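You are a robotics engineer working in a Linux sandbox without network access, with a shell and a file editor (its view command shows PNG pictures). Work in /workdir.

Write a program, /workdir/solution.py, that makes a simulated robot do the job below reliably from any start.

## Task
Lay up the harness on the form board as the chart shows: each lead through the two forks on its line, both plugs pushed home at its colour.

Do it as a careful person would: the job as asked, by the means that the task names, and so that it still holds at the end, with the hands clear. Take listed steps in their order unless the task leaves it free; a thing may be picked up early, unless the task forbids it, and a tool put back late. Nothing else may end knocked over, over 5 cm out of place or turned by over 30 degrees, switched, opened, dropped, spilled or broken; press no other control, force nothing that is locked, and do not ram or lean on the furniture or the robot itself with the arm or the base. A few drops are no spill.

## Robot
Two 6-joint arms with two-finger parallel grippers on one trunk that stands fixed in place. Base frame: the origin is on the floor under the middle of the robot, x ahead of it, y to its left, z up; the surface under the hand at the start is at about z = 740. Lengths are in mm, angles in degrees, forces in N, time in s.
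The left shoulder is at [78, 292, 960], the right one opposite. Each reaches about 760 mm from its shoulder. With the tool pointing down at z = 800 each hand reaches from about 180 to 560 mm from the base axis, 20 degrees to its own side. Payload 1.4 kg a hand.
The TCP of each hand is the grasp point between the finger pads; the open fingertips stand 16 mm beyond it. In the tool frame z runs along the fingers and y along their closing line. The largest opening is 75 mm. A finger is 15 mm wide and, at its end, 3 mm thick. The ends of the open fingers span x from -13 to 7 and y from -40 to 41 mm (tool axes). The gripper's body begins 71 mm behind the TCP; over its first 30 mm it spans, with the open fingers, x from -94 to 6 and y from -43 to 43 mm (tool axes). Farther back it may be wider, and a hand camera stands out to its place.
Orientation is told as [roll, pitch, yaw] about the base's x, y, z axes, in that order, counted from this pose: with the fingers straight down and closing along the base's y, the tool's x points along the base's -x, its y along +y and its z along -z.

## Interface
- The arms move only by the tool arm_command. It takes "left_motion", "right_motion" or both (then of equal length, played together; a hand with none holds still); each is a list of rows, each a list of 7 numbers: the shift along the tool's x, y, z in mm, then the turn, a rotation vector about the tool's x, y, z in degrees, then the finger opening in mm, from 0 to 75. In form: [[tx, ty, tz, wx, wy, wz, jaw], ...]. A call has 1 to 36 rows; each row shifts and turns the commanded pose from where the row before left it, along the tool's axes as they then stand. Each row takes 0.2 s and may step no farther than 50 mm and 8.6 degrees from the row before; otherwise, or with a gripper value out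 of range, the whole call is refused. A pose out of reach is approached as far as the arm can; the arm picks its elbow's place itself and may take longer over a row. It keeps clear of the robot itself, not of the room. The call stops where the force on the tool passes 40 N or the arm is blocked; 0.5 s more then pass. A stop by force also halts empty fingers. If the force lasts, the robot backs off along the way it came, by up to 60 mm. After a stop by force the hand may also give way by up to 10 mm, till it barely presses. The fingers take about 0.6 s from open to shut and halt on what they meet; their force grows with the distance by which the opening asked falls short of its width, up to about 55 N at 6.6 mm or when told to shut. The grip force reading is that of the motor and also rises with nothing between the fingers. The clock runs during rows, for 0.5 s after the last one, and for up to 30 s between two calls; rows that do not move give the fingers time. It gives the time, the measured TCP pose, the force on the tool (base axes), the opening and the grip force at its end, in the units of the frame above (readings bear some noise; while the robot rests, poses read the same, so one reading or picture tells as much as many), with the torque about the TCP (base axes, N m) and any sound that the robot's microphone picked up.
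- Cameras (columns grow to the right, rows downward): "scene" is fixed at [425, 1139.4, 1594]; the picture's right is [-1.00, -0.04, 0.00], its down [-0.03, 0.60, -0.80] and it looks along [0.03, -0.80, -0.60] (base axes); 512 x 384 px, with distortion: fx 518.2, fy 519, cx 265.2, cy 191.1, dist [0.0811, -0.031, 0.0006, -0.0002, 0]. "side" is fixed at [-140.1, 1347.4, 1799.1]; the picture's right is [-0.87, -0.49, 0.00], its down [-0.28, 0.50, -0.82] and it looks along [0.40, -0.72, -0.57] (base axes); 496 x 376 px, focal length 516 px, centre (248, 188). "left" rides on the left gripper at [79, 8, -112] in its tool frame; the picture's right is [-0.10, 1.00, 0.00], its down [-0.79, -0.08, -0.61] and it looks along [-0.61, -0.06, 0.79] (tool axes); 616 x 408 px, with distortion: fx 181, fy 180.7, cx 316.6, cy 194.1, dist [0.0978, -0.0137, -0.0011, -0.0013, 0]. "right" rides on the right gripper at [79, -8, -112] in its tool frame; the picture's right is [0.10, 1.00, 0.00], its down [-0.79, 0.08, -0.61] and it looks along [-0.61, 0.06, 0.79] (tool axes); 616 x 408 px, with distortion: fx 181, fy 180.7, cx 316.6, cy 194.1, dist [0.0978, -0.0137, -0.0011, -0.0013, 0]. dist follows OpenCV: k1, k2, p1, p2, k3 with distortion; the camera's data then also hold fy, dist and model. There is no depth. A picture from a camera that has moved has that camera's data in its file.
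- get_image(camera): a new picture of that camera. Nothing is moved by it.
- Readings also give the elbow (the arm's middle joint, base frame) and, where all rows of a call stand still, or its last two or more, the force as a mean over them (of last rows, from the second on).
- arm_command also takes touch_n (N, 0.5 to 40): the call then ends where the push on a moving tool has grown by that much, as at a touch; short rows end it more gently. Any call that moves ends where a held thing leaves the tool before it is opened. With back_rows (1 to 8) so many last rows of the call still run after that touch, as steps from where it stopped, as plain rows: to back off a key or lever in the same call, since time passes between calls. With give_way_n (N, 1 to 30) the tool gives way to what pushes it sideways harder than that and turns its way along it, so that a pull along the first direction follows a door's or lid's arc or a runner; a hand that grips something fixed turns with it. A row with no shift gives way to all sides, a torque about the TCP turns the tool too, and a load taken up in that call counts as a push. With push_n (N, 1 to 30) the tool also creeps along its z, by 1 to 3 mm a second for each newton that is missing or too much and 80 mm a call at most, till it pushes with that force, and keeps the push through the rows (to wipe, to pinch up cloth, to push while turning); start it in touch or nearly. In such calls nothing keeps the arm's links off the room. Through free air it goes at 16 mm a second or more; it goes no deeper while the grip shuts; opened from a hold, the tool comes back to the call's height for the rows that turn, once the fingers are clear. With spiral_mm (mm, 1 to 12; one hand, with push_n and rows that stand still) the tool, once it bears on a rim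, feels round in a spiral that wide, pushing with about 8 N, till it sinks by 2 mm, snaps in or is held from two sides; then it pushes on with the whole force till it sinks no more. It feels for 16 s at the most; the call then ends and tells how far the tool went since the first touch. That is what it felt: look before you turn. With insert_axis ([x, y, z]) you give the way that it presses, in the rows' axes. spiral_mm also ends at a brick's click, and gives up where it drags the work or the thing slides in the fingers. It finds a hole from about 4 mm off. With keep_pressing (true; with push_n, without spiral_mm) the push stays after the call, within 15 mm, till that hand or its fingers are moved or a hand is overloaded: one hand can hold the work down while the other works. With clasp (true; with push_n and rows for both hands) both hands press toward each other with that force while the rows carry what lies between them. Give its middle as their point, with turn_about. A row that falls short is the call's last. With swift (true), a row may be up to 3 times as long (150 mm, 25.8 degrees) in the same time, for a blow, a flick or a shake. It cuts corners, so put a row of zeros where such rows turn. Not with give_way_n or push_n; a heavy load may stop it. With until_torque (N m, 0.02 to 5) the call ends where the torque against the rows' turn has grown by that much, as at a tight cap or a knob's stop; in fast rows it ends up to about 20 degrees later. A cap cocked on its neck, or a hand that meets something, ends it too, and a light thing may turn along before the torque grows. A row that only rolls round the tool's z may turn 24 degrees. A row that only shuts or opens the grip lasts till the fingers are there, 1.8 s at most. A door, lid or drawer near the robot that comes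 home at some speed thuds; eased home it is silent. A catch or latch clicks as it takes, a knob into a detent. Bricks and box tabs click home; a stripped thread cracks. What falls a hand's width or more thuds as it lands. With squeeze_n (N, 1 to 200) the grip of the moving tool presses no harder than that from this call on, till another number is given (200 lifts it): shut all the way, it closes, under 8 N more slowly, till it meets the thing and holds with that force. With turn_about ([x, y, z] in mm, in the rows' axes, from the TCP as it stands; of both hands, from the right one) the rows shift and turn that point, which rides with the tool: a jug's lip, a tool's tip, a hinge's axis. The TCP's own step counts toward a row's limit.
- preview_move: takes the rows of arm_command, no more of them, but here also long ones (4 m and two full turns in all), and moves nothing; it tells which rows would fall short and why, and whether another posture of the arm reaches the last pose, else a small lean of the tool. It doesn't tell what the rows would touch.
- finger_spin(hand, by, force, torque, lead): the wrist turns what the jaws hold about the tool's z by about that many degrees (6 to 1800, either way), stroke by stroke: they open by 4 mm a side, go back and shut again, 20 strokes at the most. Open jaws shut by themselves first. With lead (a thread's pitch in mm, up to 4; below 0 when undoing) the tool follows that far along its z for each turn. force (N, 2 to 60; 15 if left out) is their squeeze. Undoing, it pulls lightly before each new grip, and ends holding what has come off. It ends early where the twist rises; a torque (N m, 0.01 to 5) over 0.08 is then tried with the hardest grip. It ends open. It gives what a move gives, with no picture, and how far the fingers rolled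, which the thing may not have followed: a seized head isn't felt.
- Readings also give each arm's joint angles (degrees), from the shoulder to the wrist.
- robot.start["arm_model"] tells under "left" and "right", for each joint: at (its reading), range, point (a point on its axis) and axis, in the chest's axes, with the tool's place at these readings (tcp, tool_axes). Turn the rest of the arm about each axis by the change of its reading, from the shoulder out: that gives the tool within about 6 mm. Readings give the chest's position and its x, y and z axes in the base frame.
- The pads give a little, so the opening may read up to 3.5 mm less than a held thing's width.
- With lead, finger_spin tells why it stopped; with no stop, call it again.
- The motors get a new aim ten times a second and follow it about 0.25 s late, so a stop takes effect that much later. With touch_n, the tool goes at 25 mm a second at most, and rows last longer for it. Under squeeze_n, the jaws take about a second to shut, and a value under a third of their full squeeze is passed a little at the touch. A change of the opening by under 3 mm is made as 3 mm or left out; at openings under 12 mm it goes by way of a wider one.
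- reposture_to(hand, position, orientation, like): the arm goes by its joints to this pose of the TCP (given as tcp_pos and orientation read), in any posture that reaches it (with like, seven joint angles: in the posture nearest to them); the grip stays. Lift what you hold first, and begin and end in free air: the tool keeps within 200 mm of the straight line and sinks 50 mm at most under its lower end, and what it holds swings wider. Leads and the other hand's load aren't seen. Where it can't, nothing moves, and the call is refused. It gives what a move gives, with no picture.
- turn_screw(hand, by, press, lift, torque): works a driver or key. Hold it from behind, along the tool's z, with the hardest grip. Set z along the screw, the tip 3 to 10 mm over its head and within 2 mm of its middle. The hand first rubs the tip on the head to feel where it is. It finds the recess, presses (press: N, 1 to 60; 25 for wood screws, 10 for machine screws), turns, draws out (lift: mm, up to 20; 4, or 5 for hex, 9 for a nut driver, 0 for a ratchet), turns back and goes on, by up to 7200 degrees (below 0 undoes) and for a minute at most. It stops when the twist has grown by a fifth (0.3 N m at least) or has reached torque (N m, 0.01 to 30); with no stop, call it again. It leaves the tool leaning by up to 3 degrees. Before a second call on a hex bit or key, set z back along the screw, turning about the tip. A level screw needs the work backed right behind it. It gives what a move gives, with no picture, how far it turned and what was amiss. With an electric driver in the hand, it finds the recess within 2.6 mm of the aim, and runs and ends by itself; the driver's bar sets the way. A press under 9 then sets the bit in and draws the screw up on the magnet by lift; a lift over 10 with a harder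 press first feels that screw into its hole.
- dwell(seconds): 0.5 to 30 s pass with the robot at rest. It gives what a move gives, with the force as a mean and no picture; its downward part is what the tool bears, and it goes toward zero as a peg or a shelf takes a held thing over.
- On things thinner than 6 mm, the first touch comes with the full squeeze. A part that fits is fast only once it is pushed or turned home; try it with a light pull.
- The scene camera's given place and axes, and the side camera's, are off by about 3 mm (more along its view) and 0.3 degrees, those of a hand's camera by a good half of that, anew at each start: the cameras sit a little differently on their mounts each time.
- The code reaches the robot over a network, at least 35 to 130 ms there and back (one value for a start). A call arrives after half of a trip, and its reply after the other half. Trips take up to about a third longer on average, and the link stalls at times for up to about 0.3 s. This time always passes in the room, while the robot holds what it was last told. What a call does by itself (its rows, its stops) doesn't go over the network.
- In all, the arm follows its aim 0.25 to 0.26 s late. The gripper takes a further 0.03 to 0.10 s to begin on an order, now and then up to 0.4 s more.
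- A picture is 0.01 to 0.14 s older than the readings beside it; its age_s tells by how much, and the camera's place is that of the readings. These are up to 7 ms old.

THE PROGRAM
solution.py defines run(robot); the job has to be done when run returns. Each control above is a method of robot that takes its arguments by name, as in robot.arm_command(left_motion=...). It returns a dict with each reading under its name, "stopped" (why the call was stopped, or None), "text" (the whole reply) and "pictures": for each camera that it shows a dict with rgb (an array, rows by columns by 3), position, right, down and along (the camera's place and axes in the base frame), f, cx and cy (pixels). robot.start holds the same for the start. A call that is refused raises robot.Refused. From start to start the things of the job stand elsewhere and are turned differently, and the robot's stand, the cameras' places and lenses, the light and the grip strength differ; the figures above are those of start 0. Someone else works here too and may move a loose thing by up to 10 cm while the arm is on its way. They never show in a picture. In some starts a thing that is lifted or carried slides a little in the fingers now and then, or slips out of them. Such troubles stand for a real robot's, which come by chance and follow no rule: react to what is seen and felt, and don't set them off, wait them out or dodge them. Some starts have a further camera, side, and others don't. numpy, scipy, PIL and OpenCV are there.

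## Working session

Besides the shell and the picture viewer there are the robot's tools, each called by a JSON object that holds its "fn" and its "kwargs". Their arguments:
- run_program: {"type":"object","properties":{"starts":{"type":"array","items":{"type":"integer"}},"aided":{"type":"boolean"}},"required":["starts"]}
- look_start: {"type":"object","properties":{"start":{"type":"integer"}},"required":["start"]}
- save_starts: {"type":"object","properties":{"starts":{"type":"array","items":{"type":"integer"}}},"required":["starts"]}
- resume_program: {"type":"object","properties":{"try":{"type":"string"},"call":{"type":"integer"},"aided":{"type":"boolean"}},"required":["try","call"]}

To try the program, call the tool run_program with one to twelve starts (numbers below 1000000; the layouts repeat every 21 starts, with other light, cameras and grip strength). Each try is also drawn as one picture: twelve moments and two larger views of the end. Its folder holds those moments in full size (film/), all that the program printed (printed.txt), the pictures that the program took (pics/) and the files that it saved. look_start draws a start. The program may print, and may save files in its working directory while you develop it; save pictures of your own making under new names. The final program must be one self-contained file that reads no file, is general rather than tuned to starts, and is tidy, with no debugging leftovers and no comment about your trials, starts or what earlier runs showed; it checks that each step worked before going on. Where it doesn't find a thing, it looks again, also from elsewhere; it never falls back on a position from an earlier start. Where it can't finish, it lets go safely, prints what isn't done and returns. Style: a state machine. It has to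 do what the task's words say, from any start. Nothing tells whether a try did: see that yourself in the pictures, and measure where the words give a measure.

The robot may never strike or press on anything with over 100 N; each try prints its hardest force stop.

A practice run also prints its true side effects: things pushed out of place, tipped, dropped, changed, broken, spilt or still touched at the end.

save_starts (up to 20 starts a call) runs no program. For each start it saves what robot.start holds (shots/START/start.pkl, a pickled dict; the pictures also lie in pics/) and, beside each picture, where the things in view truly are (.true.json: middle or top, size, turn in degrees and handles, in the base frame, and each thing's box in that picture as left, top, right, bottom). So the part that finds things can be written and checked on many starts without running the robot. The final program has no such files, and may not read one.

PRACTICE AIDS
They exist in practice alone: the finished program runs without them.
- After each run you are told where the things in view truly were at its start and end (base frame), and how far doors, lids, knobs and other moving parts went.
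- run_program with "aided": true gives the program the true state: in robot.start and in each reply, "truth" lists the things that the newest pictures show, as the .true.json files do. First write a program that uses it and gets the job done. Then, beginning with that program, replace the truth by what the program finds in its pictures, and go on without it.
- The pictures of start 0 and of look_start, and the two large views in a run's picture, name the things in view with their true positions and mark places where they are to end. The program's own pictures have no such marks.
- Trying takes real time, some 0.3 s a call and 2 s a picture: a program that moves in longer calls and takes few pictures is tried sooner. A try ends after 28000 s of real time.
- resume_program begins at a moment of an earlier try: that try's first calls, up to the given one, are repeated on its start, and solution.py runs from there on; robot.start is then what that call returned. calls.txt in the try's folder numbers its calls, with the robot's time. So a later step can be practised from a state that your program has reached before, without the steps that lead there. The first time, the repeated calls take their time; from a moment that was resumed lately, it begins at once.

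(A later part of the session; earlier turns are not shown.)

```bash
cd /workdir; cat src/d_*.py src/e_*.py
```

```text
# ---------------------------------------------------------------- the arms

CAMERA_MOUNT = {"left": pose((79.2, 8.1, -112.3), turn((-28.46, -31.37, 91.75))),
                "right": pose((78.6, -8.0, -112.5), turn((-30.59, -27.72, 81.12)))}
# Where fingertips() puts the tips when a camera sits exactly on its mount.
TIPS_SEEN = np.array([6.5, 0.0, 9.0])
# N m for a radian, and the share of a joint's give that its motor doesn't read.
JOINT_STIFFNESS = np.array([73.0, 73.0, 73.0, 9.5, 9.5, 9.5])
JOINT_FLEX = np.array([0.1, 0.1, 0.1, 0.055, 0.055, 0.055])
# How far friction lets each joint trail its command, in degrees.
JOINT_PLAY = np.array([0.16, 0.75, 0.36, 0.25, 0.33, 0.25])


class PoseError:
    """Gaussian-process estimate of the step from a hand's read pose to its true one, learnt from board sightings."""

    def __init__(self, chain):
        self.chain, self.sightings, self.weights = chain, [], None

    def describe(self, read, moment):
        q = self.chain.solve(read)[0]
        jac = self.chain.jacobian(q)
        basis = np.zeros((6, 21))
        basis[3:, :6] = 2.0 * jac[3:]
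        basis[:, 6:12] = 0.3 * jac
        basis[:3, 12:15], basis[3:, 15:18] = 8.0 * np.eye(3), 0.4 * np.eye(3)
        basis[:3, 18:] = 1.5 * read[:3, :3]
        place = np.r_[read[:3, 3], 150 * read[:3, 0], 250 * read[:3, 2]]
        return basis, place, moment

    @staticmethod
    def kernel(first, second):
        (basis_a, place_a, time_a), (basis_b, place_b, time_b) = (map(np.array, zip(*s)) for s in (first, second))
        far = norm(place_a[:, None] - place_b[None])
        smooth = np.exp(-0.5 * (far / 250) ** 2)
        local = np.exp(-far / 60 - np.abs(time_a[:, None] - time_b[None]) / 12)
        return (basis_a.reshape(-1, 21) @ basis_b.reshape(-1, 21).T
                + np.kron(smooth, np.diag([4, 4, 4, 0.5, 0.5, 0.5])) + np.kron(local, np.diag([1, 1, 1, 0.1, 0.1, 0.1])))

    def add(self, read, moment, step, covariance):
        self.sightings.append((self.describe(read, moment), step, covariance))
        if len(self.sightings) > 36:
            places = np.array([s[0][1] for s in self.sightings])
            gaps = norm(places[:, None] - places[None]) + 1e6 * np.tri(len(places))
            del self.sightings[int(gaps[:-6].min(1).argmin())]
        self.known = [s[0] for s in self.sightings]
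        gram = self.kernel(self.known, self.known)
        for i, (_, _, noise) in enumerate(self.sightings):
            gram[6 * i:6 * i + 6, 6 * i:6 * i + 6] += noise + 1e-4 * np.eye(6)
        self.inverse = np.linalg.inv(gram)
        self.weights = self.inverse @ np.concatenate([s[1] for s in self.sightings])

    def predict(self, read, moment, with_spread=False):
        here = [self.describe(read, moment)]
        if self.weights is None:
            step, covariance = np.zeros(6), self.kernel(here, here)
        else:
            link = self.kernel(here, self.known)
            step = link @ self.weights
            covariance = self.kernel(here, here) - link @ self.inverse @ link.T if with_spread else None
        return (step, np.sqrt(np.abs(np.diag(covariance)))) if with_spread else step


class Arm:
    """One arm: what it reads, what it was last told, and where its tool truly is."""

    def __init__(self, side, start):
        joints = start["arm_model"][side]["point"]
        base = np.array(start["chest position"]) + [joints[0][0], joints[0][1], joints[1][2]]
        self.side, self.mount, self.outward = side, CAMERA_MOUNT[side], Y if side == "left" else -Y
        self.chain = Chain(base, 1 if side == "right" else -1)
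        self.error = PoseError(self.chain)
        self.take(start)
        self.command, self.jaw, self.adrift = self.read, WIDEST, True
        self.sag, self.sense = np.zeros(6), np.zeros(6)

    def take(self, reply):
        angles = Rotation.from_euler("xyz", reply[self.side + "_orientation"], degrees=True)
        self.read = pose(reply[self.side + "_tcp_pos"], angles.as_matrix() @ DOWN)
        self.q = np.delete(reply[self.side + "_joint angles"], 2)
        self.force = np.array(reply[self.side + "_contact_force"])  # trace
        self.width, self.time = reply[self.side + "_gripper_width"], reply["time"]

    @property
    def tool(self):
        return nudged(self.read, self.error.predict(self.read, self.time))

    def as_read(self, tool):
        """The pose that the arm reads when its tool truly stands at the given one."""
        return nudged(tool, -self.error.predict(tool, self.time))

    @property
    def aim(self):
        """The commanded joint angles."""
        return self.chain.solve(self.command)[0]

    def command_for(self, angles):
        low, high = (JOINT_RANGE + [0.7, -0.7]).T
        return self.chain.forward(np.clip(angles, np.maximum(low, [-360, -360, FOREARM_ANGLE + 12, -360, 0, -360]), high))

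    def path(self, start, goal, count):
        """Joint angles from one read pose to another: along a straight line, or directly where that is out of reach."""
        step, shares = step_between(start, goal), np.arange(1, count + 1) / count
        q0, q1 = self.chain.solve(start)[0], self.chain.solve(goal)[0]
        poses = [nudged(start, step * share) for share in shares]
        angles = [self.chain.solve(p)[0] for p in poses]
        if np.abs(np.diff([q0] + angles, axis=0)).max() < 20 and all(self.chain.margin(p) > 1 for p in poses):
            return angles
        return [q0 + (q1 - q0) * share for share in shares]

    def course(self, angles):
        """Commands that take the joints through rows of angles, each joint led by its sag and its play."""
        commands, before = [], self.q
        for q in angles:
            moving = np.abs(q - before) > 0.15
            self.sense, before = np.where(moving, np.sign(q - before), self.sense), np.where(moving, q, before)
            commands.append(self.command_for(q + self.sag + JOINT_PLAY * self.sense))
        return commands

    def yield_to(self, force, point):
        """How far the soft joints give (degrees) when a point of the tool presses with a force."""
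        lever = self.chain.jacobian(self.q, apply(self.read, point))[:3] / np.radians(1) / 1000
        return np.degrees(lever.T @ force / JOINT_STIFFNESS)

    def joint_step(self, step, point):
        """The change of the joints that moves a point of the tool by a small step; the sticky shoulder rests."""
        weights = np.array([1, 1, 1, 0.6, 0.6, 0.6])
        jac = self.chain.jacobian(self.q, apply(self.read, point)) * weights[:, None]
        return np.linalg.solve(jac.T @ jac + np.diag([0.02, 1e4, 0.05, 0.02, 0.02, 0.02]), jac.T @ (weights * step))


class Rig:
    """The robot's two arms and its cameras."""

    def __init__(self, robot):
        self.robot = robot
        self.arms = [Arm(side, robot.start) for side in ("left", "right")]
        self.board, self.snapped = None, False
        self.fixed = {name: None for name in ("scene", "side") if name in robot.start["pictures"]}

    def play(self, paths):
        """Sends each arm its list of commanded poses; tells whether all rows ran.

        After a stop, the robot goes on from where it has come to rest."""
        length = max(len(p) for p in paths.values())
        stages = [{arm: arm.command for arm in paths}]
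        for i in range(length):
            before = stages[-1]
            steps = {arm: step_between(before[arm], path[min(i, len(path) - 1)]) for arm, path in paths.items()}
            count = int(max(max(norm(s[:3]) / 48, norm(s[3:]) / 8.4) for s in steps.values())) + 1
            stages += [{arm: nudged(before[arm], steps[arm] * (k + 1) / count) for arm in paths} for k in range(count)]
        for first in range(1, len(stages), 36):
            motions = {}
            for arm in paths:
                rows = motions[arm.side + "_motion"] = []
                for stage in stages[first:first + 36]:
                    step = inv(arm.command) @ stage[arm]
                    rows.append([*step[:3, 3].tolist(), *turn_of(step[:3, :3]).tolist(), float(arm.jaw)])
                    arm.command = stage[arm]
            if not self.send(**motions):
                self.send(**{arm.side + "_motion": [[0, 0, 0, 0, 0, 0, float(arm.jaw)]] * 4 for arm in paths})
                for arm in paths:
                    arm.command, arm.sag, arm.adrift = arm.read, np.zeros(6), True
                return False
        return True

    def send(self, **motions):
        reply = self.robot.arm_command(**motions)
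        self.snapped |= "snap" in str(reply.get("heard"))
        for arm in self.arms:
            arm.take(reply)
        return not reply["stopped"] and "out of reach" not in reply["text"]

    def reposture(self, arm, angles):
        """Sends an arm by its joints to given angles. That also settles its command, which a stop leaves adrift."""
        command = arm.command_for(angles)
        orientation = Rotation.from_matrix(command[:3, :3] @ DOWN).as_euler("xyz", degrees=True)
        try:
            reply = self.robot.reposture_to(hand=arm.side, position=command[:3, 3].tolist(), orientation=orientation.tolist(),
                                            like=np.insert(angles, 2, 0).tolist())
        except self.robot.Refused as e:
            trace("refused", None, e)
            return
        arm.take(reply)
        arm.adrift = bool(reply["stopped"])
        arm.command, arm.sag = arm.read if arm.adrift else command, np.zeros(6)

    def move(self, *stages, stride=30.0, touching=False):
        """Takes the tools through stages, each a true pose for one arm or both; in free air, notes how they sag."""
        arms = [arm for arm in self.arms if any(arm in stage for stage in stages)]
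        for arm in arms:
            if arm.adrift and not touching:
                self.reposture(arm, arm.chain.solve(arm.read)[0])
        places = {arm: arm.read for arm in arms}
        angles = {arm: [arm.chain.solve(arm.read)[0]] * 2 for arm in arms}
        for stage in stages:
            goals = {**places, **{arm: arm.as_read(tool) for arm, tool in stage.items()}}
            steps = [step_between(places[arm], goals[arm]) for arm in arms]
            count = int(max(max(norm(s[:3]), 4.5 * norm(s[3:])) for s in steps) / stride) + 1
            for arm in arms:
                angles[arm] += arm.path(places[arm], goals[arm], count)
            places = goals
        paths = {}
        for arm in arms:
            rows = np.array(angles[arm] + 2 * angles[arm][-1:])
            paths[arm] = arm.course((rows[:-2] + 2 * rows[1:-1] + rows[2:]) / 4 if stride > 8 else rows[2:-1])
        done = self.play(paths)
        for arm in arms:
            if done and not touching:
                arm.sag = np.clip((arm.sag + arm.aim - arm.q - JOINT_PLAY * arm.sense) / 2, -2, 2)
                trace("settle", None, f"{arm.side} sag {arm.sag}")
        return done

    def travel(self, arm, tool):
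        """Brings an empty hand over the fittings to a pose."""
        def raised(t):
            return shifted(t, max(0, self.board[2, 3] + 100 - t[2, 3]) * Z)

        near = norm((tool - arm.tool)[:2, 3]) < 25
        stages = [{arm: tool}] if near else [{arm: raised(arm.tool)}, {arm: raised(tool)}, {arm: tool}]
        return self.move(*stages, stride=20 if near else 40)

    def shift_joints(self, arm, *changes):
        """Turns the joints by small angles in turn, taking up the play of those that change their way."""
        aim, commands = arm.aim, []
        for change in changes:
            sense = np.where(np.abs(change) > 0.07, np.sign(change), arm.sense)
            change, arm.sense = change + 0.85 * JOINT_PLAY * (sense - arm.sense), sense
            rows = max(2, int(np.abs(change).max() / 3) + 1)
            commands += [arm.command_for(aim + change * min(1, (i + 1) / rows)) for i in range(rows + 1)]
            aim = aim + change
        return self.play({arm: commands})

    def set_jaws(self, openings, rows=4):
        for arm, opening in openings.items():
            arm.jaw = opening
        return self.play({arm: [arm.command] * rows for arm in openings})

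    def picture(self, camera):
        return View(self.robot.get_image(camera=camera)["pictures"][camera])

    def overview(self, name):
        """A picture from a fixed camera, placed as the board has shown it to stand."""
        view = self.picture(name)
        if self.fixed[name] is not None:
            view.camera = self.fixed[name]
        return view

    def shoot(self, arm):
        """A picture from a hand at rest, with the pose and the time that the arm read then."""
        for _ in range(4):
            view, before = self.picture(arm.side), arm.read
            view.read = arm.read = view.camera @ inv(CAMERA_MOUNT[arm.side])
            if norm((arm.read - before)[:3, 3]) < 1.5:
                break
            trace("moving", None, (arm.read - before)[:3, 3])
        view.time = arm.time
        view.block_gripper()
        return view

    def place(self, arm, view, loaded=False):
        """Sets a hand's picture right by the board, where that shows; an unloaded arm learns its error from it."""
        step, spread = arm.error.predict(view.read, view.time, True)
        spread = 2 * spread + [1, 1, 1, 0.3, 0.3, 0.3]
        if loaded:
            flex = arm.chain.jacobian(arm.q) @ (JOINT_FLEX * (arm.q - arm.aim))
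            step, spread = step + flex, spread + 0.3 * np.abs(flex)
        frame = inv(self.board) @ nudged(view.read, step)

        def starts():
            if spread[3:].max() < 2.5:
                yield np.zeros(6)
            yield np.r_[0, 0, 0, view.coarse_turn(frame, arm.mount, np.clip(1.5 * spread[3:].max(), 2, 8))]
            yield from (np.r_[shift, 0, 0, 0] for shift in (5 * Y, -5 * Y, 5 * X, -5 * X))

        fits = []
        for start in starts():
            fits.append(view.fit_board(frame, arm.mount, spread, start))
            if fits[-1][2] > 0.7 * fits[-1][3]:
                break
        state, covariance, fitting, shown = max(fits, key=lambda fit: fit[2] - 0.3 * fit[3])
        view.placed = fitting >= 25 and fitting > 0.5 * shown
        view.doubt = np.sqrt(covariance[2, 2]) if view.placed else spread[2] / 2
        view.counts = fitting, shown  # trace
        view.tool = self.board @ nudged(frame, state) if view.placed else nudged(view.read, step)
        if view.placed and not loaded:
            arm.error.add(view.read, view.time, step_between(view.read, view.tool), covariance)
        view.camera = view.tool @ arm.mount
        return view

    def look(self, arm, loaded=False):
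        return self.place(arm, self.shoot(arm), loaded)

    def park(self, *arms):
        """Takes empty hands out of the way, each to its own side."""
        for arm in arms:
            tool = pose(np.array([400, 0, 930]) + 300 * arm.outward, turn(-90 * arm.outward[1] * Z) @ DOWN)
            if not (self.travel(arm, tool) or self.travel(arm, tool)):
                self.reposture(arm, arm.chain.solve(tool)[0])


# ---------------------------------------------------------------- grips, reach and clearance

BOOT_WIDTH, FORK_HEIGHT, FORK_HALF_GAP = 7.0, 55.0, 11.5
OBSTACLES = np.vstack([HOUSINGS, [[(-BOARD_HALF[0], -BOARD_HALF[1], -40), (BOARD_HALF[0], BOARD_HALF[1], 0)]],
                       [[(x - 21, y - 5, 0), (x + 21, y + 5, FORK_HEIGHT)] for x, y in FORKS]])


def hand_spheres(opening):
    """Centres (tool frame) and radii that outline the fingers, the gripper's body, its camera and its motor."""
    spheres = []
    for z in (16, 11, 5, -3, -12, -22, -33, -44, -55, -66):
        thickness = np.interp(-z, (-16, 12, 41, 66), (3, 8.5, 21, 28))
        for x, y in itertools.product(np.linspace(z - 22, FINGER_EDGE, 2 + (16 - z) // 12), (1, 0, -1)):
            spheres.append((x, y * (opening / 2 + thickness), z, 0))
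    spheres += [(x, y, -79, 8) for x in np.linspace(-86, -2, 6) for y in np.linspace(-37, 37, 5)]
    spheres += [(86, 0, -120, 38), (35, 0, -135, 25), (-44, 0, -125, 42)]
    spheres = np.array(spheres, float)
    return spheres[:, :3], spheres[:, 3]


HAND_CENTRES, HAND_RADII = hand_spheres(14)


def boot_grip(roll, tilt):
    """The tool's pose in the plug's frame: fingers shut on the round boot, their straight edge behind the body."""
    lean = np.radians([abs(roll), tilt])
    rotation = turn(roll * Y) @ turn(-tilt * X) @ np.array([[0, 1, 0], [1, 0, 0], [0, 0, -1.0]])
    beyond = (BODY_HALF[2] - 1 - (BOOT_WIDTH / 2 + 3) * np.sin(lean[0])) / np.cos(lean[0]) - 6 * abs(np.sin(lean[1]))
    edge = np.array([0, -BODY_HALF[1] - (BODY_HALF[2] if tilt > 0 else beyond) * abs(np.tan(lean[1])), 0])
    return pose(edge - rotation @ [FINGER_EDGE, 0, FINGERTIP - max(beyond, 3.5)], rotation)


def clearance(chain, board, tool):
    """How far the hand and wrist keep from the board's fittings and the table; the fingertips may come closer."""
    joints = chain.frames(chain.solve(tool)[0])[0]
    centres = apply(inv(board), np.vstack([apply(tool, HAND_CENTRES), joints[3:5], (joints[2] + 2 * joints[3]) / 3]))
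    gaps = np.maximum(OBSTACLES[:, 0] - centres[:, None], centres[:, None] - OBSTACLES[:, 1])
    distance = norm(np.maximum(gaps, 0)) + np.minimum(gaps.max(2), 0)
    lying = centres[:, 2] + BOARD_THICKNESS
    tips = np.r_[HAND_CENTRES[:, 2] > 0, False, False, False]
    on_board = gaps[:, len(HOUSINGS), :2].max(1) < -4
    distance[tips & on_board, len(HOUSINGS)] += 8
    lying[tips] += 8
    return float(np.min(np.minimum(distance.min(1), lying) - np.r_[HAND_RADII, 50, 45, 40]))


def room(arm, board, tool):
    """How comfortably an arm stands at a pose: below 0 where it can't reach or would touch something."""
    reach = arm.chain.margin(arm.as_read(tool)) - 3
    return reach if reach < 0 else min(reach, 4 * (clearance(arm.chain, board, tool) - 1.5))


def plan_grip(arm, board, plug, stops=()):
    """The easiest grip on a lying plug that also serves at the stops (plug poses): its cost and the grip, or None."""
    best, plug = None, shifted(plug, (board[2, 3] + rest_height(apply(inv(board), plug[:3, 3])) + BODY_HALF[2] - plug[2, 3]) * Z)
    rolls, tilts = range(-65, 66, 5), (0, 10, -10) if stops else range(-30, 31, 10)
    if stops:
        serving = [abs(r) for r in rolls if all(room(arm, board, stop @ boot_grip(r, 0)) > 6 for stop in stops)]
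        rolls = [r for r in rolls if abs(r) <= max(20, min(serving, default=40))]
    for cost, roll, tilt in sorted((abs(r) + max(0, abs(r) - 30) + 1.5 * abs(t), r, t) for r in rolls for t in tilts):
        if best and cost >= best[0]:
            break
        grip, rooms = boot_grip(roll, tilt), []
        for place in (plug, shifted(plug, 50 * Z), *stops):
            rooms.append(room(arm, board, place @ grip))
            if rooms[-1] < 0:
                break
        cost += 1.5 * max(0, 10 - min(rooms)) + 1.5 * max(0, 18 - min(rooms[2:], default=18))
        if min(rooms) >= 0 and (not best or cost < best[0]):
            best = cost, grip
    return best


def leanings(arm, point):
    """Tool poses at a point, with the camera to the outside: upright first, then pointing ever more away from the shoulder."""
    way = point - arm.chain.base
    heading = turn(np.degrees(np.arctan2(way[1], way[0])) * Z)
    return [pose(point, heading @ turn(-lean * Y) @ turn(-90 * arm.outward[1] * Z) @ DOWN) for lean in range(0, 140, 5)]


def reaching(arm, point):
    """The most upright pose that brings a tool to a point with ease."""
    return max(leanings(arm, point), key=lambda tool: min(arm.chain.margin(tool), 14))


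def fingering(arm, board, point):
    """The most upright pose that sets the fingertips on a point, clear of the fittings; None where there is none."""
    tool = max((tool @ pose(-FINGERTIP * Z) for tool in leanings(arm, point)), key=lambda tool: min(room(arm, board, tool), 6))
    return tool if room(arm, board, tool) > -1 else None


def within_reach(arm, point):
    """The point itself, or the nearest one at its height that the arm reaches."""
    for share in np.arange(1, 0.3, -0.025):
        nearer = point + (arm.chain.base - point) * (1 - share, 1 - share, 0)
        if arm.chain.margin(reaching(arm, nearer)) > 9:
            break
    return nearer


def facing(position, way):
    """A level plug's pose with its nose pointing that way."""
    return pose(position, turn(np.degrees(np.arctan2(-way[0], way[1])) * Z))


def socket_poses(colour):
    """Poses (board frame) of a lead's two plugs when they are home."""
    a, _, b, _ = LINES[colour]
    return (facing([a[0], a[1] - BODY_HALF[1], HOLE_HEIGHT], Y), facing([b[0], b[1] + BODY_HALF[1], HOLE_HEIGHT], -Y))


def laying_poses(colour):
    """Poses (board frame) of a lead's plugs that let it sag into both its forks."""
    first, second = (np.r_[FORKS[i], 0] for i in (0, LINES[colour][1]))
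    inward = 4 * np.sign(second[0]) * X
    way = unit(second - first - 2 * inward)
    a = first + inward - 95 * way
    return facing(a + 42 * Z, -way), facing(a + (LEAD_LENGTH[colour] - 10) * way + 52 * Z, way)
```

```bash
cd /workdir; cat src/f_*.py src/g_*.py
```

```text
# ---------------------------------------------------------------- finding the board and the plugs

TABLE_HEIGHT = 740.0


def plan_grid(x_range, y_range, z, cell):
    xs, ys = np.arange(*x_range, cell), np.arange(*y_range, cell)
    return np.stack(np.broadcast_arrays(xs[:, None], ys[None], z), -1).astype(float)


def find_board(view):
    """The board's pose as a view shows it; None where it doesn't show."""
    cell, half = 4.0, (65, 95)
    grid = plan_grid((100, 1000), (-800, 800), TABLE_HEIGHT + BOARD_THICKNESS, cell)
    pixels = view.project(grid)
    plan = np.where(view.open_at(pixels), np.minimum(sample(view.maps["white"], pixels), 0.8), 0.3).astype(np.float32)
    local = plan_grid(*[(-h * cell, (h + 0.5) * cell) for h in half], 0, cell)
    guesses = []
    for yaw in range(-24, 25, 3):
        beyond = (np.abs(local @ turn(yaw * Z))[..., :2] - BOARD_HALF).max(-1)
        inside, outside = (beyond < 0) & (beyond > -30), (beyond > 0) & (beyond < 24)
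        pattern = (inside / inside.sum() - outside / outside.sum()).astype(np.float32)
        scores = cv2.matchTemplate(plan, pattern, cv2.TM_CCORR)
        for i, j in np.argwhere(scores >= cv2.dilate(scores, np.ones((9, 9), np.uint8))):
            guesses.append((scores[i, j], pose(grid[i + half[0], j + half[1]], turn(yaw * Z))))
    best, board = 0.4, None
    for _, guess in sorted(guesses, key=lambda g: -g[0])[:6]:
        for along in (0, -25, 25, -50, 50, -75, 75):
            start = guess @ pose(along * Y)
            state, _, fitting, shown = view.fit_board(np.eye(4), inv(start) @ view.camera, (12, 12, 5, 0.3, 0.3, 2),
                                                      spans=(5, 4, 3, 2.5, 2))
            if fitting >= 100 and fitting > best * shown:
                best, board = fitting / shown, start @ inv(nudged(np.eye(4), state))
        if best > 0.5:
            break
    trace("board", None, round(best, 2))
    return board


def rest_height(points):
    """Height of the surface (board frame) under points: the board or the table."""
    return np.where(np.all(np.abs(points[..., :2]) < BOARD_HALF, -1), 0.0, -BOARD_THICKNESS)


def plug_probes():
    """Points in a lying plug's frame that should show its colour, and points around it that should not."""
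    inside = [(x, y, z) for x in (-7, 0, 7) for y in (-11, -4, 4, 11) for z in (-3, 6)]
    inside += [(x, y, 1) for x in (-4, 4) for y in (17, 23)] * 3 + [(0, y, -3) for y in (-28, -34, -40)]
    outside = [(x, y, 0) for x in (-17, 17) for y in (-12, -4, 4, 12)] + [(x, 32, 0) for x in (-6, 0, 6)]
    outside += [(x, y, 0) for x in (-1, 1) for x, y in ((13 * x, 23), (9 * x, -21), (9 * x, -27))] + [(0, -19, 0)] * 2
    return np.array(inside, float), np.array(outside, float)


PROBES_INSIDE, PROBES_OUTSIDE = plug_probes()


def find_plugs(view, board, colour):
    """Plugs of a colour that lie on the table or the board: pairs of a worth up to 1 and a pose, best first."""
    cell = 2.5
    grid = plan_grid((-230, 380), (-700, 700), 0, cell)
    grid[..., 2] = rest_height(grid) + BODY_HALF[2]
    pixels = view.project(apply(board, grid))
    plan = sample(view.purity(colour), pixels) * view.open_at(pixels, 1)
    bulk, around = cv2.blur(plan, (7, 7)), cv2.blur(plan, (33, 33))
    peaks = (bulk > 0.5) & (around < 0.45) & (bulk + 1e-3 >= cv2.dilate(bulk, np.ones((9, 9), np.uint8)))
    count, _, _, middles = cv2.connectedComponentsWithStats(cv2.dilate(peaks.astype(np.uint8), np.ones((3, 3), np.uint8)))
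    eye, found = apply(inv(board), view.camera[:3, 3]), []
    turns = np.array([turn(yaw * Z) for yaw in range(0, 360, 10)])
    shifts = plan_grid((-12, 13), (-12, 13), 0, 3).reshape(-1, 3)
    ring = 42 * turns[::2, :, 0] - BODY_HALF[2] * Z
    for j, i in np.round(middles[1:count]).astype(int):
        middle = grid[i, j]
        if ray_hits_boxes(middle, (eye - middle)[None], HOUSINGS + [[2.0], [-2.0]], 1)[0]:
            continue
        on_paper = np.mean(sample(view.maps["white"], view.project(apply(board, middle + ring))) > 0.45) > 0.4
        if on_paper and np.any(np.abs(middle[:2]) > BOARD_HALF + 25):
            continue
        worth = 0
        for probes, sign in ((PROBES_INSIDE, 1), (PROBES_OUTSIDE, -1)):
            points = middle + shifts[:, None, None] + np.einsum("tij,pj->tpi", turns, probes)
            worth = worth + sign * sample(view.purity(colour), view.project(apply(board, points))).mean(-1)
        s, t = np.unravel_index(worth.argmax(), worth.shape)
        place = middle + shifts[s]
        place[2] = rest_height(place) + BODY_HALF[2]
        found.append((float(worth[s, t]), board @ pose(place, turns[t])))
    kept = []
    for worth, plug in sorted(found, key=lambda f: -f[0]):
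        if worth > 0.4 and all(norm(plug[:3, 3] - other[:3, 3]) > 30 for _, other in kept):
            kept.append((worth, plug))
    return kept


def likeliest_plugs(sightings, known, length):
    """The loose plugs of a lead that several views agree on best, beside its known plugs; None while in doubt."""
    votes = []
    for _, plug in sorted(itertools.chain(*sightings), key=lambda f: -f[0]):
        others = known + [p for _, p in votes]
        if all(norm(plug[:3, 3] - other[:3, 3]) > 30 for other in others):
            near = [max((w for w, p in found if norm(p[:3, 3] - plug[:3, 3]) < 22), default=0) for found in sightings]
            votes.append((sum(max(0, worth - 0.5) for worth in near), plug))
    choices = []
    for chosen in itertools.combinations([vote for vote in votes if vote[0] > 0.25], 2 - len(known)):
        a, b = known + [plug for _, plug in chosen]
        if norm(a[:3, 3] - b[:3, 3]) < length + 35:
            choices.append((sum(vote for vote, _ in chosen), [plug for _, plug in chosen]))
    return max(choices, key=lambda choice: choice[0])[1] if choices else None


def misses_fork(views, board, colour, fork):
    """Whether several views agree that a lead passes a fork elsewhere than between its prongs."""
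    places = plan_grid((-70, 71), (2, 80), 0, 2.0)[..., [0, 2, 1]].reshape(-1, 3)
    ways = unit([(x, 1, z) for x in (-1.2, -0.8, -0.4, 0, 0.4, 0.8, 1.2) for z in (-0.4, 0, 0.4)])
    worth = 0
    for side in (-1, 1):
        points = apply(board, np.r_[fork, 0] + places[:, None, None] + side * ways[:, None] * np.arange(0, 16, 4.0)[:, None])
        total, count = 0, 0
        for view in views:
            pixels = view.project(points)
            seen = view.open_at(pixels)
            total, count = total + np.sum(seen * sample(view.purity(colour), pixels), -1), count + np.sum(seen, -1)
        worth = worth + (total / np.maximum(count, 10)).max(1) / 2
    inside = (np.abs(places[:, 0]) < FORK_HALF_GAP) & (places[:, 2] < FORK_HEIGHT - 10)
    trace("fork", None, colour[0], *[f"{worth[m].max():.2f}@{places[m][worth[m].argmax(), 0]:.0f},{places[m][worth[m].argmax(), 2]:.0f}" for m in (inside, ~inside)])
    return worth[~inside].max() > max(0.5, worth[inside].max() + 0.05)


def best_way(worth):
    """The row, for each column, of the unbroken way across a map that gathers the most worth."""
    totals = [worth[:, 0]]
    for column in worth.T[1:]:
        before = np.pad(totals[-1], 1, constant_values=-np.inf)
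        totals.append(column + np.max([before[:-2] - 0.1, before[1:-1], before[2:] - 0.1], 0))
    rows = [int(totals[-1].argmax())]
    for total in totals[-2::-1]:
        near = np.clip(rows[-1] + np.array([0, -1, 1]), 0, len(total) - 1)
        rows.append(near[np.argmax(total[near] - (0, 0.1, 0.1))])
    return np.array(rows[::-1])


def laying_order(views, board):
    """The colours in the order in which their loose leads come free: those in front first, upper before lower."""
    grid = plan_grid((-230, 300), (-560, 560), 3 - BOARD_THICKNESS, 1.5)
    points, nearest = apply(board, grid), np.where(np.all(np.abs(grid[..., :2]) < BOARD_HALF + 5, -1), 0, 450.0)
    plans = np.zeros((len(COLOURS), *nearest.shape))
    for view in views:
        pixels, far = view.project(points), norm(points - view.camera[:3, 3])
        better = view.open_at(pixels) & (far < nearest)
        plans[:, better] = [sample(view.purity(colour), pixels[better]) for colour in COLOURS]
        nearest[better] = far[better]
    ranks = {}
    for colour, own in zip(COLOURS, plans):
        others = np.clip(2 * (plans.sum(0) - own) - 1, 0, 1)
        way = best_way(own - others), np.arange(own.shape[1])
        depth = own[way] @ grid[way][:, 0] / (own[way].sum() + 1)
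        ranks[colour] = depth > 0, round(others[way].sum()), depth
        trace("rank", None, colour, round(own[way].sum() * 1.5), round(others[way].sum(), 1))
    return sorted(COLOURS, key=ranks.get)


# ---------------------------------------------------------------- handling one plug

LOOSE, HELD, HOME, SEATED = "lying loose", "held", "home and held", "in its socket and let go"
# How far a plug may be off its guess, along and about its own axes.
GRIPPED_SPREAD, HELD_SPREAD = (2, 3, 0.7, 2, 3, 6), (0.5, 1.5, 0.25, 4, 1, 3)
SLID_SPREAD, SEATED_SPREAD = (1.5, 5, 1.5, 14, 10, 6), (0.7, 5, 0.3, 1.5, 0.7, 4)
WIDE_SPANS = (14, 11, 8, 6, 4, 3, 2.5, 2.5)
# How deep the nose is when it has reached the latch, and the widest gap that shows beside a plug that is home.
AT_LATCH, HOME_GAP = 4.5, 1.7
TOUCH_FORCE, FEED_FORCES, HOME_FORCES = 2.0, (7, 9, 11, 13), (28, 33, 38, 43)


class End:
    """One end of a lead with the hand that works it."""

    def __init__(self, rig, colour, index):
        self.rig, self.colour, self.index, self.arm = rig, colour, index, rig.arms[index]
        self.socket = rig.board @ socket_poses(colour)[index]
        self.mouth, self.stops = self.socket @ pose(BODY_HALF[1] * Y), (self.socket, self.before_socket(18))
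        self.state, self.lying, self.hold, self.berth = LOOSE, None, None, None
        self.grip, self.square, self.misses = None, False, 0

    def before_socket(self, gap):
        return self.socket @ pose([0, -NOSE_LENGTH - gap, 0])

    def tool_for(self, plug):
        return plug @ inv(self.hold)

    def eased(self, plug, most=60):
        """The tool's pose that carries the plug there, rolled about the lead no more than reach and room ask for."""
        tools = {roll: self.tool_for(plug @ pose(rotation=turn(roll * Y))) for roll in range(-most, most + 1, 5)}
        return tools[max(tools, key=lambda roll: min(room(self.arm, self.rig.board, tools[roll]), 12) - 0.1 * abs(roll))]

    @property
    def plug(self):
        return self.lying if self.state == LOOSE else self.arm.tool @ self.hold if self.state == HELD else self.socket

    def rest_level(self):
        board = self.rig.board
        lying = board[2, 3] + rest_height(apply(inv(board), self.lying[:3, 3])) + BODY_HALF[2]
        return lying if self.state == LOOSE else self.socket[2, 3]

    def sight(self, reach=150):
        """Finds the lying plug anew, within reach of where it was; tells whether it is there."""
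        view, board = self.rig.look(self.arm), self.rig.board
        spread = (5, 5, 0.5 + 1.5 * view.doubt, 1, 1, 8)
        plug, share = view.fit_plug(board, self.colour, self.lying, spread)
        if share < 0.8:
            guesses = [p for _, p in find_plugs(view, board, self.colour) if norm(p[:3, 3] - self.lying[:3, 3]) < reach]
            fits = [view.fit_plug(board, self.colour, p, spread) for p in guesses[:4]]
            plug, share = max(fits + [(plug, share)], key=lambda f: f[1])
        trace("sight", self, view, plug, share, view.doubt)
        plug = self.arm.tool @ inv(view.tool) @ plug
        self.lying = facing(plug[:3, 3], plug[:3, 1]) if share > 0.55 else None
        return share > 0.55

    def plan(self):
        """The cost of the best grip on the lying plug, that grip, and whether it is square: fit for the socket too."""
        for stops in (self.stops, ()):
            plan = plan_grip(self.arm, self.rig.board, self.lying, stops)
            if plan:
                return *plan, bool(stops)
        return np.inf, None, False

    def pick(self, grip, square):
        """Takes the plug by its boot; tells whether the hand holds it. Breaks off if the plug has moved.

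        The fingers come down behind the plug's body and close up to it. Where the hand leans, the lower one leads,
        so that the upper can't ride onto the body, and slides along the table till it is under the boot."""
        rig, arm, planned = self.rig, self.arm, self.lying
        slant, outward = abs(grip[0, 2]), np.sign(grip[0, 2]) * X
        askew = pose(BOOT, turn(-11 * grip[0, 2] * Z)) @ pose(-BOOT)
        short, under, ahead = -9 * slant ** 2, max(0, 10 * slant - 4), 5 + 4 * slant
        press = -4 - 6 * slant - 14 * max(0, slant - 0.5) if self.state == LOOSE else 0

        def tool(forth, out, height):
            return {arm: self.lying @ pose(forth * Y + out * outward + height * Z) @ askew @ grip}

        def way_to(forth, out):
            return (tool(forth, out, 0)[arm] - arm.tool)[:3, 3] * (1, 1, 0)

        arm.jaw = 17
        for height in (70, 20)[int(norm((arm.tool - tool(-7, short, 40)[arm])[:3, 3]) < 40):]:
            if not (rig.travel(arm, tool(-7, short, height)[arm]) and self.sight()):
                return False
            change = step_between(planned, self.lying)
            if norm(change[:3]) > 25 or abs(change[5]) > 12:
                return False
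        for _ in range(3):
            if norm(way_to(-7, short)) > 2 and not rig.move(tool(-7, short, 15), stride=6):
                return False
        if norm(way_to(-7, short)) > 6 or not rig.move(tool(-7, short, 2), stride=5):
            return False
        trace("low", self, step_between(tool(-7, short, 2)[arm], arm.tool)[:3] @ self.lying[:3, :3])
        arm.jaw = 12.5
        shifts = way_to(-7, short / 4) + slant * Z, (ahead + 6) * self.lying[:3, 1]
        rig.shift_joints(arm, *[arm.joint_step(np.r_[shift, 0, 0, 0], FINGERTIP * Z) for shift in shifts])
        rig.move(tool(ahead, short / 4, press), tool(ahead, under, press - 4 * slant), stride=2.5, touching=True)
        rig.set_jaws({arm: 0})
        self.lying = self.lying @ askew
        if self.measure_grip(grip, slant) and (self.sits_square() or not square):
            self.state, self.grip, self.square = HELD, grip, square
        else:
            self.let_go()
        return self.state == HELD

    def measure_grip(self, grip, slant):
        """Finds how the plug sits in the fingers that have just shut; tells whether they hold its boot."""
        view = self.rig.look(self.arm, loaded=True)
        shift = apply(view.tool @ inv(grip), BOOT) - apply(self.lying, BOOT)
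        guess = shifted(self.lying, np.r_[shift[:2], 0.5 + self.rest_level() - self.lying[2, 3]])
        spread = GRIPPED_SPREAD + np.array([0, 0, view.doubt, 4 * slant, 10 * slant, 0])
        plug, share = view.fit_plug(self.rig.board, self.colour, guess, spread, BOOT, WIDE_SPANS)
        self.hold = inv(view.tool) @ plug
        trace("shut", self, view, plug, share, self.arm.force)
        return share > 0.5 and (4 if self.misses else 5.5) < self.arm.width < 8.5 and apply(self.hold, BOOT)[2] < FINGERTIP + 1

    def sits_square(self):
        """Whether the fingers hold the whole boot, well inside their tips."""
        boot = apply(self.hold, BOOT)
        return self.arm.width > 6.1 and boot[0] < 5.5 and boot[2] < FINGERTIP - 1.5

    def follow(self, view):
        """Follows the plug's slipping in the fingers; tells whether it is still there."""
        guess, board = view.tool @ self.hold, self.rig.board
        plug, share = view.fit_plug(board, self.colour, guess, HELD_SPREAD, BOOT)
        if share < 0.7:
            slid, better = view.fit_plug(board, self.colour, guess, SLID_SPREAD, BOOT, WIDE_SPANS)
            if better > share + 0.15:
                plug, share = slid, better
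        if share > 0.55:
            self.hold = inv(view.tool) @ plug
        self.share = share  # trace
        return share > 0.3 and self.arm.width > 1.5

    def check_hold(self):
        view = self.rig.look(self.arm)
        if not self.follow(view):
            self.state, self.lying = LOOSE, None
        trace("hold", self, view, view.tool @ self.hold, self.share)
        return self.state == HELD

    def let_go(self):
        """Opens the fingers a little and draws them up and away from the plug."""
        self.rig.set_jaws({self.arm: 16})
        tool = self.arm.tool
        clear = shifted(tool, -14 * tool[:3, 2] - 3 * tool[:3, 0] + 4 * Z)
        self.rig.move({self.arm: clear}, {self.arm: shifted(clear, 35 * Z)}, stride=12, touching=True)

    def watch(self, loaded=True):
        """Notes where the nose's tip and the boot stand from the socket's mouth, and how deep the nose is in it.

        A picture tells least along its line of sight; so the depth is read where that line meets the socket's axis."""
        view = self.rig.look(self.arm, loaded)
        self.follow(view)
        self.nose, self.boot = apply(inv(self.mouth) @ view.tool @ self.hold, [NOSE_TIP, BOOT])
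        sight = self.nose - apply(inv(self.mouth), view.camera[:3, 3])
        self.unsure = unit(sight * (1, 0, 1))
        nearest = self.nose - sight * (self.nose @ self.unsure) / (sight @ self.unsure)
        self.depth = nearest[1] if norm(nearest[::2]) < 1.7 and norm(nearest - self.nose) < 10 else -np.inf
        trace("nose", self, view, view.tool @ self.hold, self.share, self.nose, max(self.depth, -9.9), self.boot, apply(self.hold, BOOT), self.arm.width)

    def sits_home(self):
        """Looks from above, and in doubt once more from elsewhere, whether the plug sits all the way in its socket."""
        for shift in (45 * Z, 55 * Z + 20 * self.arm.outward):
            self.rig.travel(self.arm, shifted(self.socket @ self.grip, shift))
            view = self.rig.look(self.arm)
            plug, share = view.fit_plug(self.rig.board, self.colour, self.socket, SEATED_SPREAD, BODY_HALF[1] * Y)
            gap = -apply(inv(self.mouth) @ plug, BODY_HALF * [(-1, 1, 0), (1, 1, 0)])[:, 1].min()
            trace("seated", self, view, plug, share, gap)
            if share > 0.55 and gap < HOME_GAP:
                return True
        return False

    def change(self, shift=(0, 0, 0), force=0.0, roll=0.0):
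        """The change of the joints that shifts the nose (socket's axes), adds to its push and rolls it."""
        arm, axes, nose = self.arm, self.socket[:3, :3], apply(self.hold, NOSE_TIP)
        return arm.joint_step(np.r_[axes @ shift, roll * axes[:, 1]], nose) + arm.yield_to(force * axes[:, 1], nose)

    def work(self, *changes, loaded=True):
        done = self.rig.shift_joints(self.arm, *changes)
        self.watch(loaded)
        return done

    def caught(self):
        return self.depth + self.nose[1] > 1.6

    def find_mouth(self):
        """Sets the nose lightly on the socket's face and sweeps it, along the line of sight, till its chamfer catches."""
        self.rig.move({self.arm: self.tool_for(self.before_socket(8))}, stride=6)
        self.watch(loaded=False)
        for _ in range(3):
            if norm(self.nose[::2]) > 2.5 or self.nose[1] < -9:
                self.work(self.change(-self.nose - 5 * Y), loaded=False)
        for count in range(8):
            along = self.nose @ self.unsure
            aside, way = self.nose * (1, 0, 1) - along * self.unsure, -1 if along > 2.5 else 1
            start, end = -way * max(4, abs(along)), way * min(7 + count, 10)
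            changes = [self.change((start - along) * self.unsure - aside),
                       self.change((max(0, -self.nose[1]) + (count > 0)) * Y, TOUCH_FORCE * (count == 0))]
            if norm(aside) < 3.5:
                changes += [self.change((end - start) / 3 * self.unsure)] * 3 + [self.change((2 * way - end) * self.unsure)]
            trace("sweep", self)
            if not self.work(*changes):
                return False
            if self.caught():
                return True
        return False

    def feed(self):
        """Keeps the boot in line and rolls the caught nose to and fro till it slides in up to the latch."""
        for count, more in enumerate(np.diff([TOUCH_FORCE, *FEED_FORCES])):
            if self.depth >= AT_LATCH or not self.caught():
                break
            roll = 5 + 2 * count
            trace("work", self)
            self.work(self.change(1.5 * Y - self.boot * (1, 0, 1), more),
                      *[self.change(roll=share * roll) for share in (1, -2, 1)])
        return self.depth >= AT_LATCH

    def push_home(self):
        """Gives the fed plug short, ever firmer pushes; tells whether it has snapped home."""
        arm = self.arm
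        for force in HOME_FORCES:
            rest, push = arm.q + arm.sag + self.change(6 * Y - self.boot * (1, 0, 1)), self.change(force=1)
            forces = [*np.arange(12, force, 5), force, force, force, *np.arange(force - 6, 2, -6), 2, 2]
            self.rig.play({arm: [arm.command_for(rest + f * push) for f in forces]})
            trace("push", self, force, "snap" * self.rig.snapped or "-", self.arm.force)
            self.watch()
            if self.rig.snapped or self.depth < AT_LATCH:
                break
        return self.rig.snapped

    def withdraw(self):
        """Takes the push off the plug and draws it straight back till it is clear of the socket."""
        self.work(self.arm.q + self.arm.sag - self.arm.aim, self.change(-(max(self.nose[1], 0) + 12) * Y))
        for _ in range(8):
            if self.nose[1] > -5:
                self.work(self.change(-4 * Y, -2), *[self.change(roll=roll) for roll in (3, -6, 3)])
        return self.nose[1] <= -5

    def unplug(self):
        """Draws a plug that is home, and still in the fingers, out of its socket."""
        self.state = HELD
        self.watch()
        self.withdraw()

    def take_back(self):
        """Grips a plug that was left in its socket again and draws it out. One that isn't there counts as loose."""
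        for _ in range(3):
            self.lying = self.socket
            if self.pick(self.grip, True):
                self.unplug()
            elif self.lying is None:
                self.state = LOOSE
            if self.state != SEATED:
                break

    def insert(self):
        """Takes the plug from before its socket home, or back again; tells whether it is home."""
        self.rig.snapped = False
        if self.find_mouth() and self.feed() and self.push_home():
            self.state = HOME
        else:
            self.withdraw()
        return self.state == HOME
```

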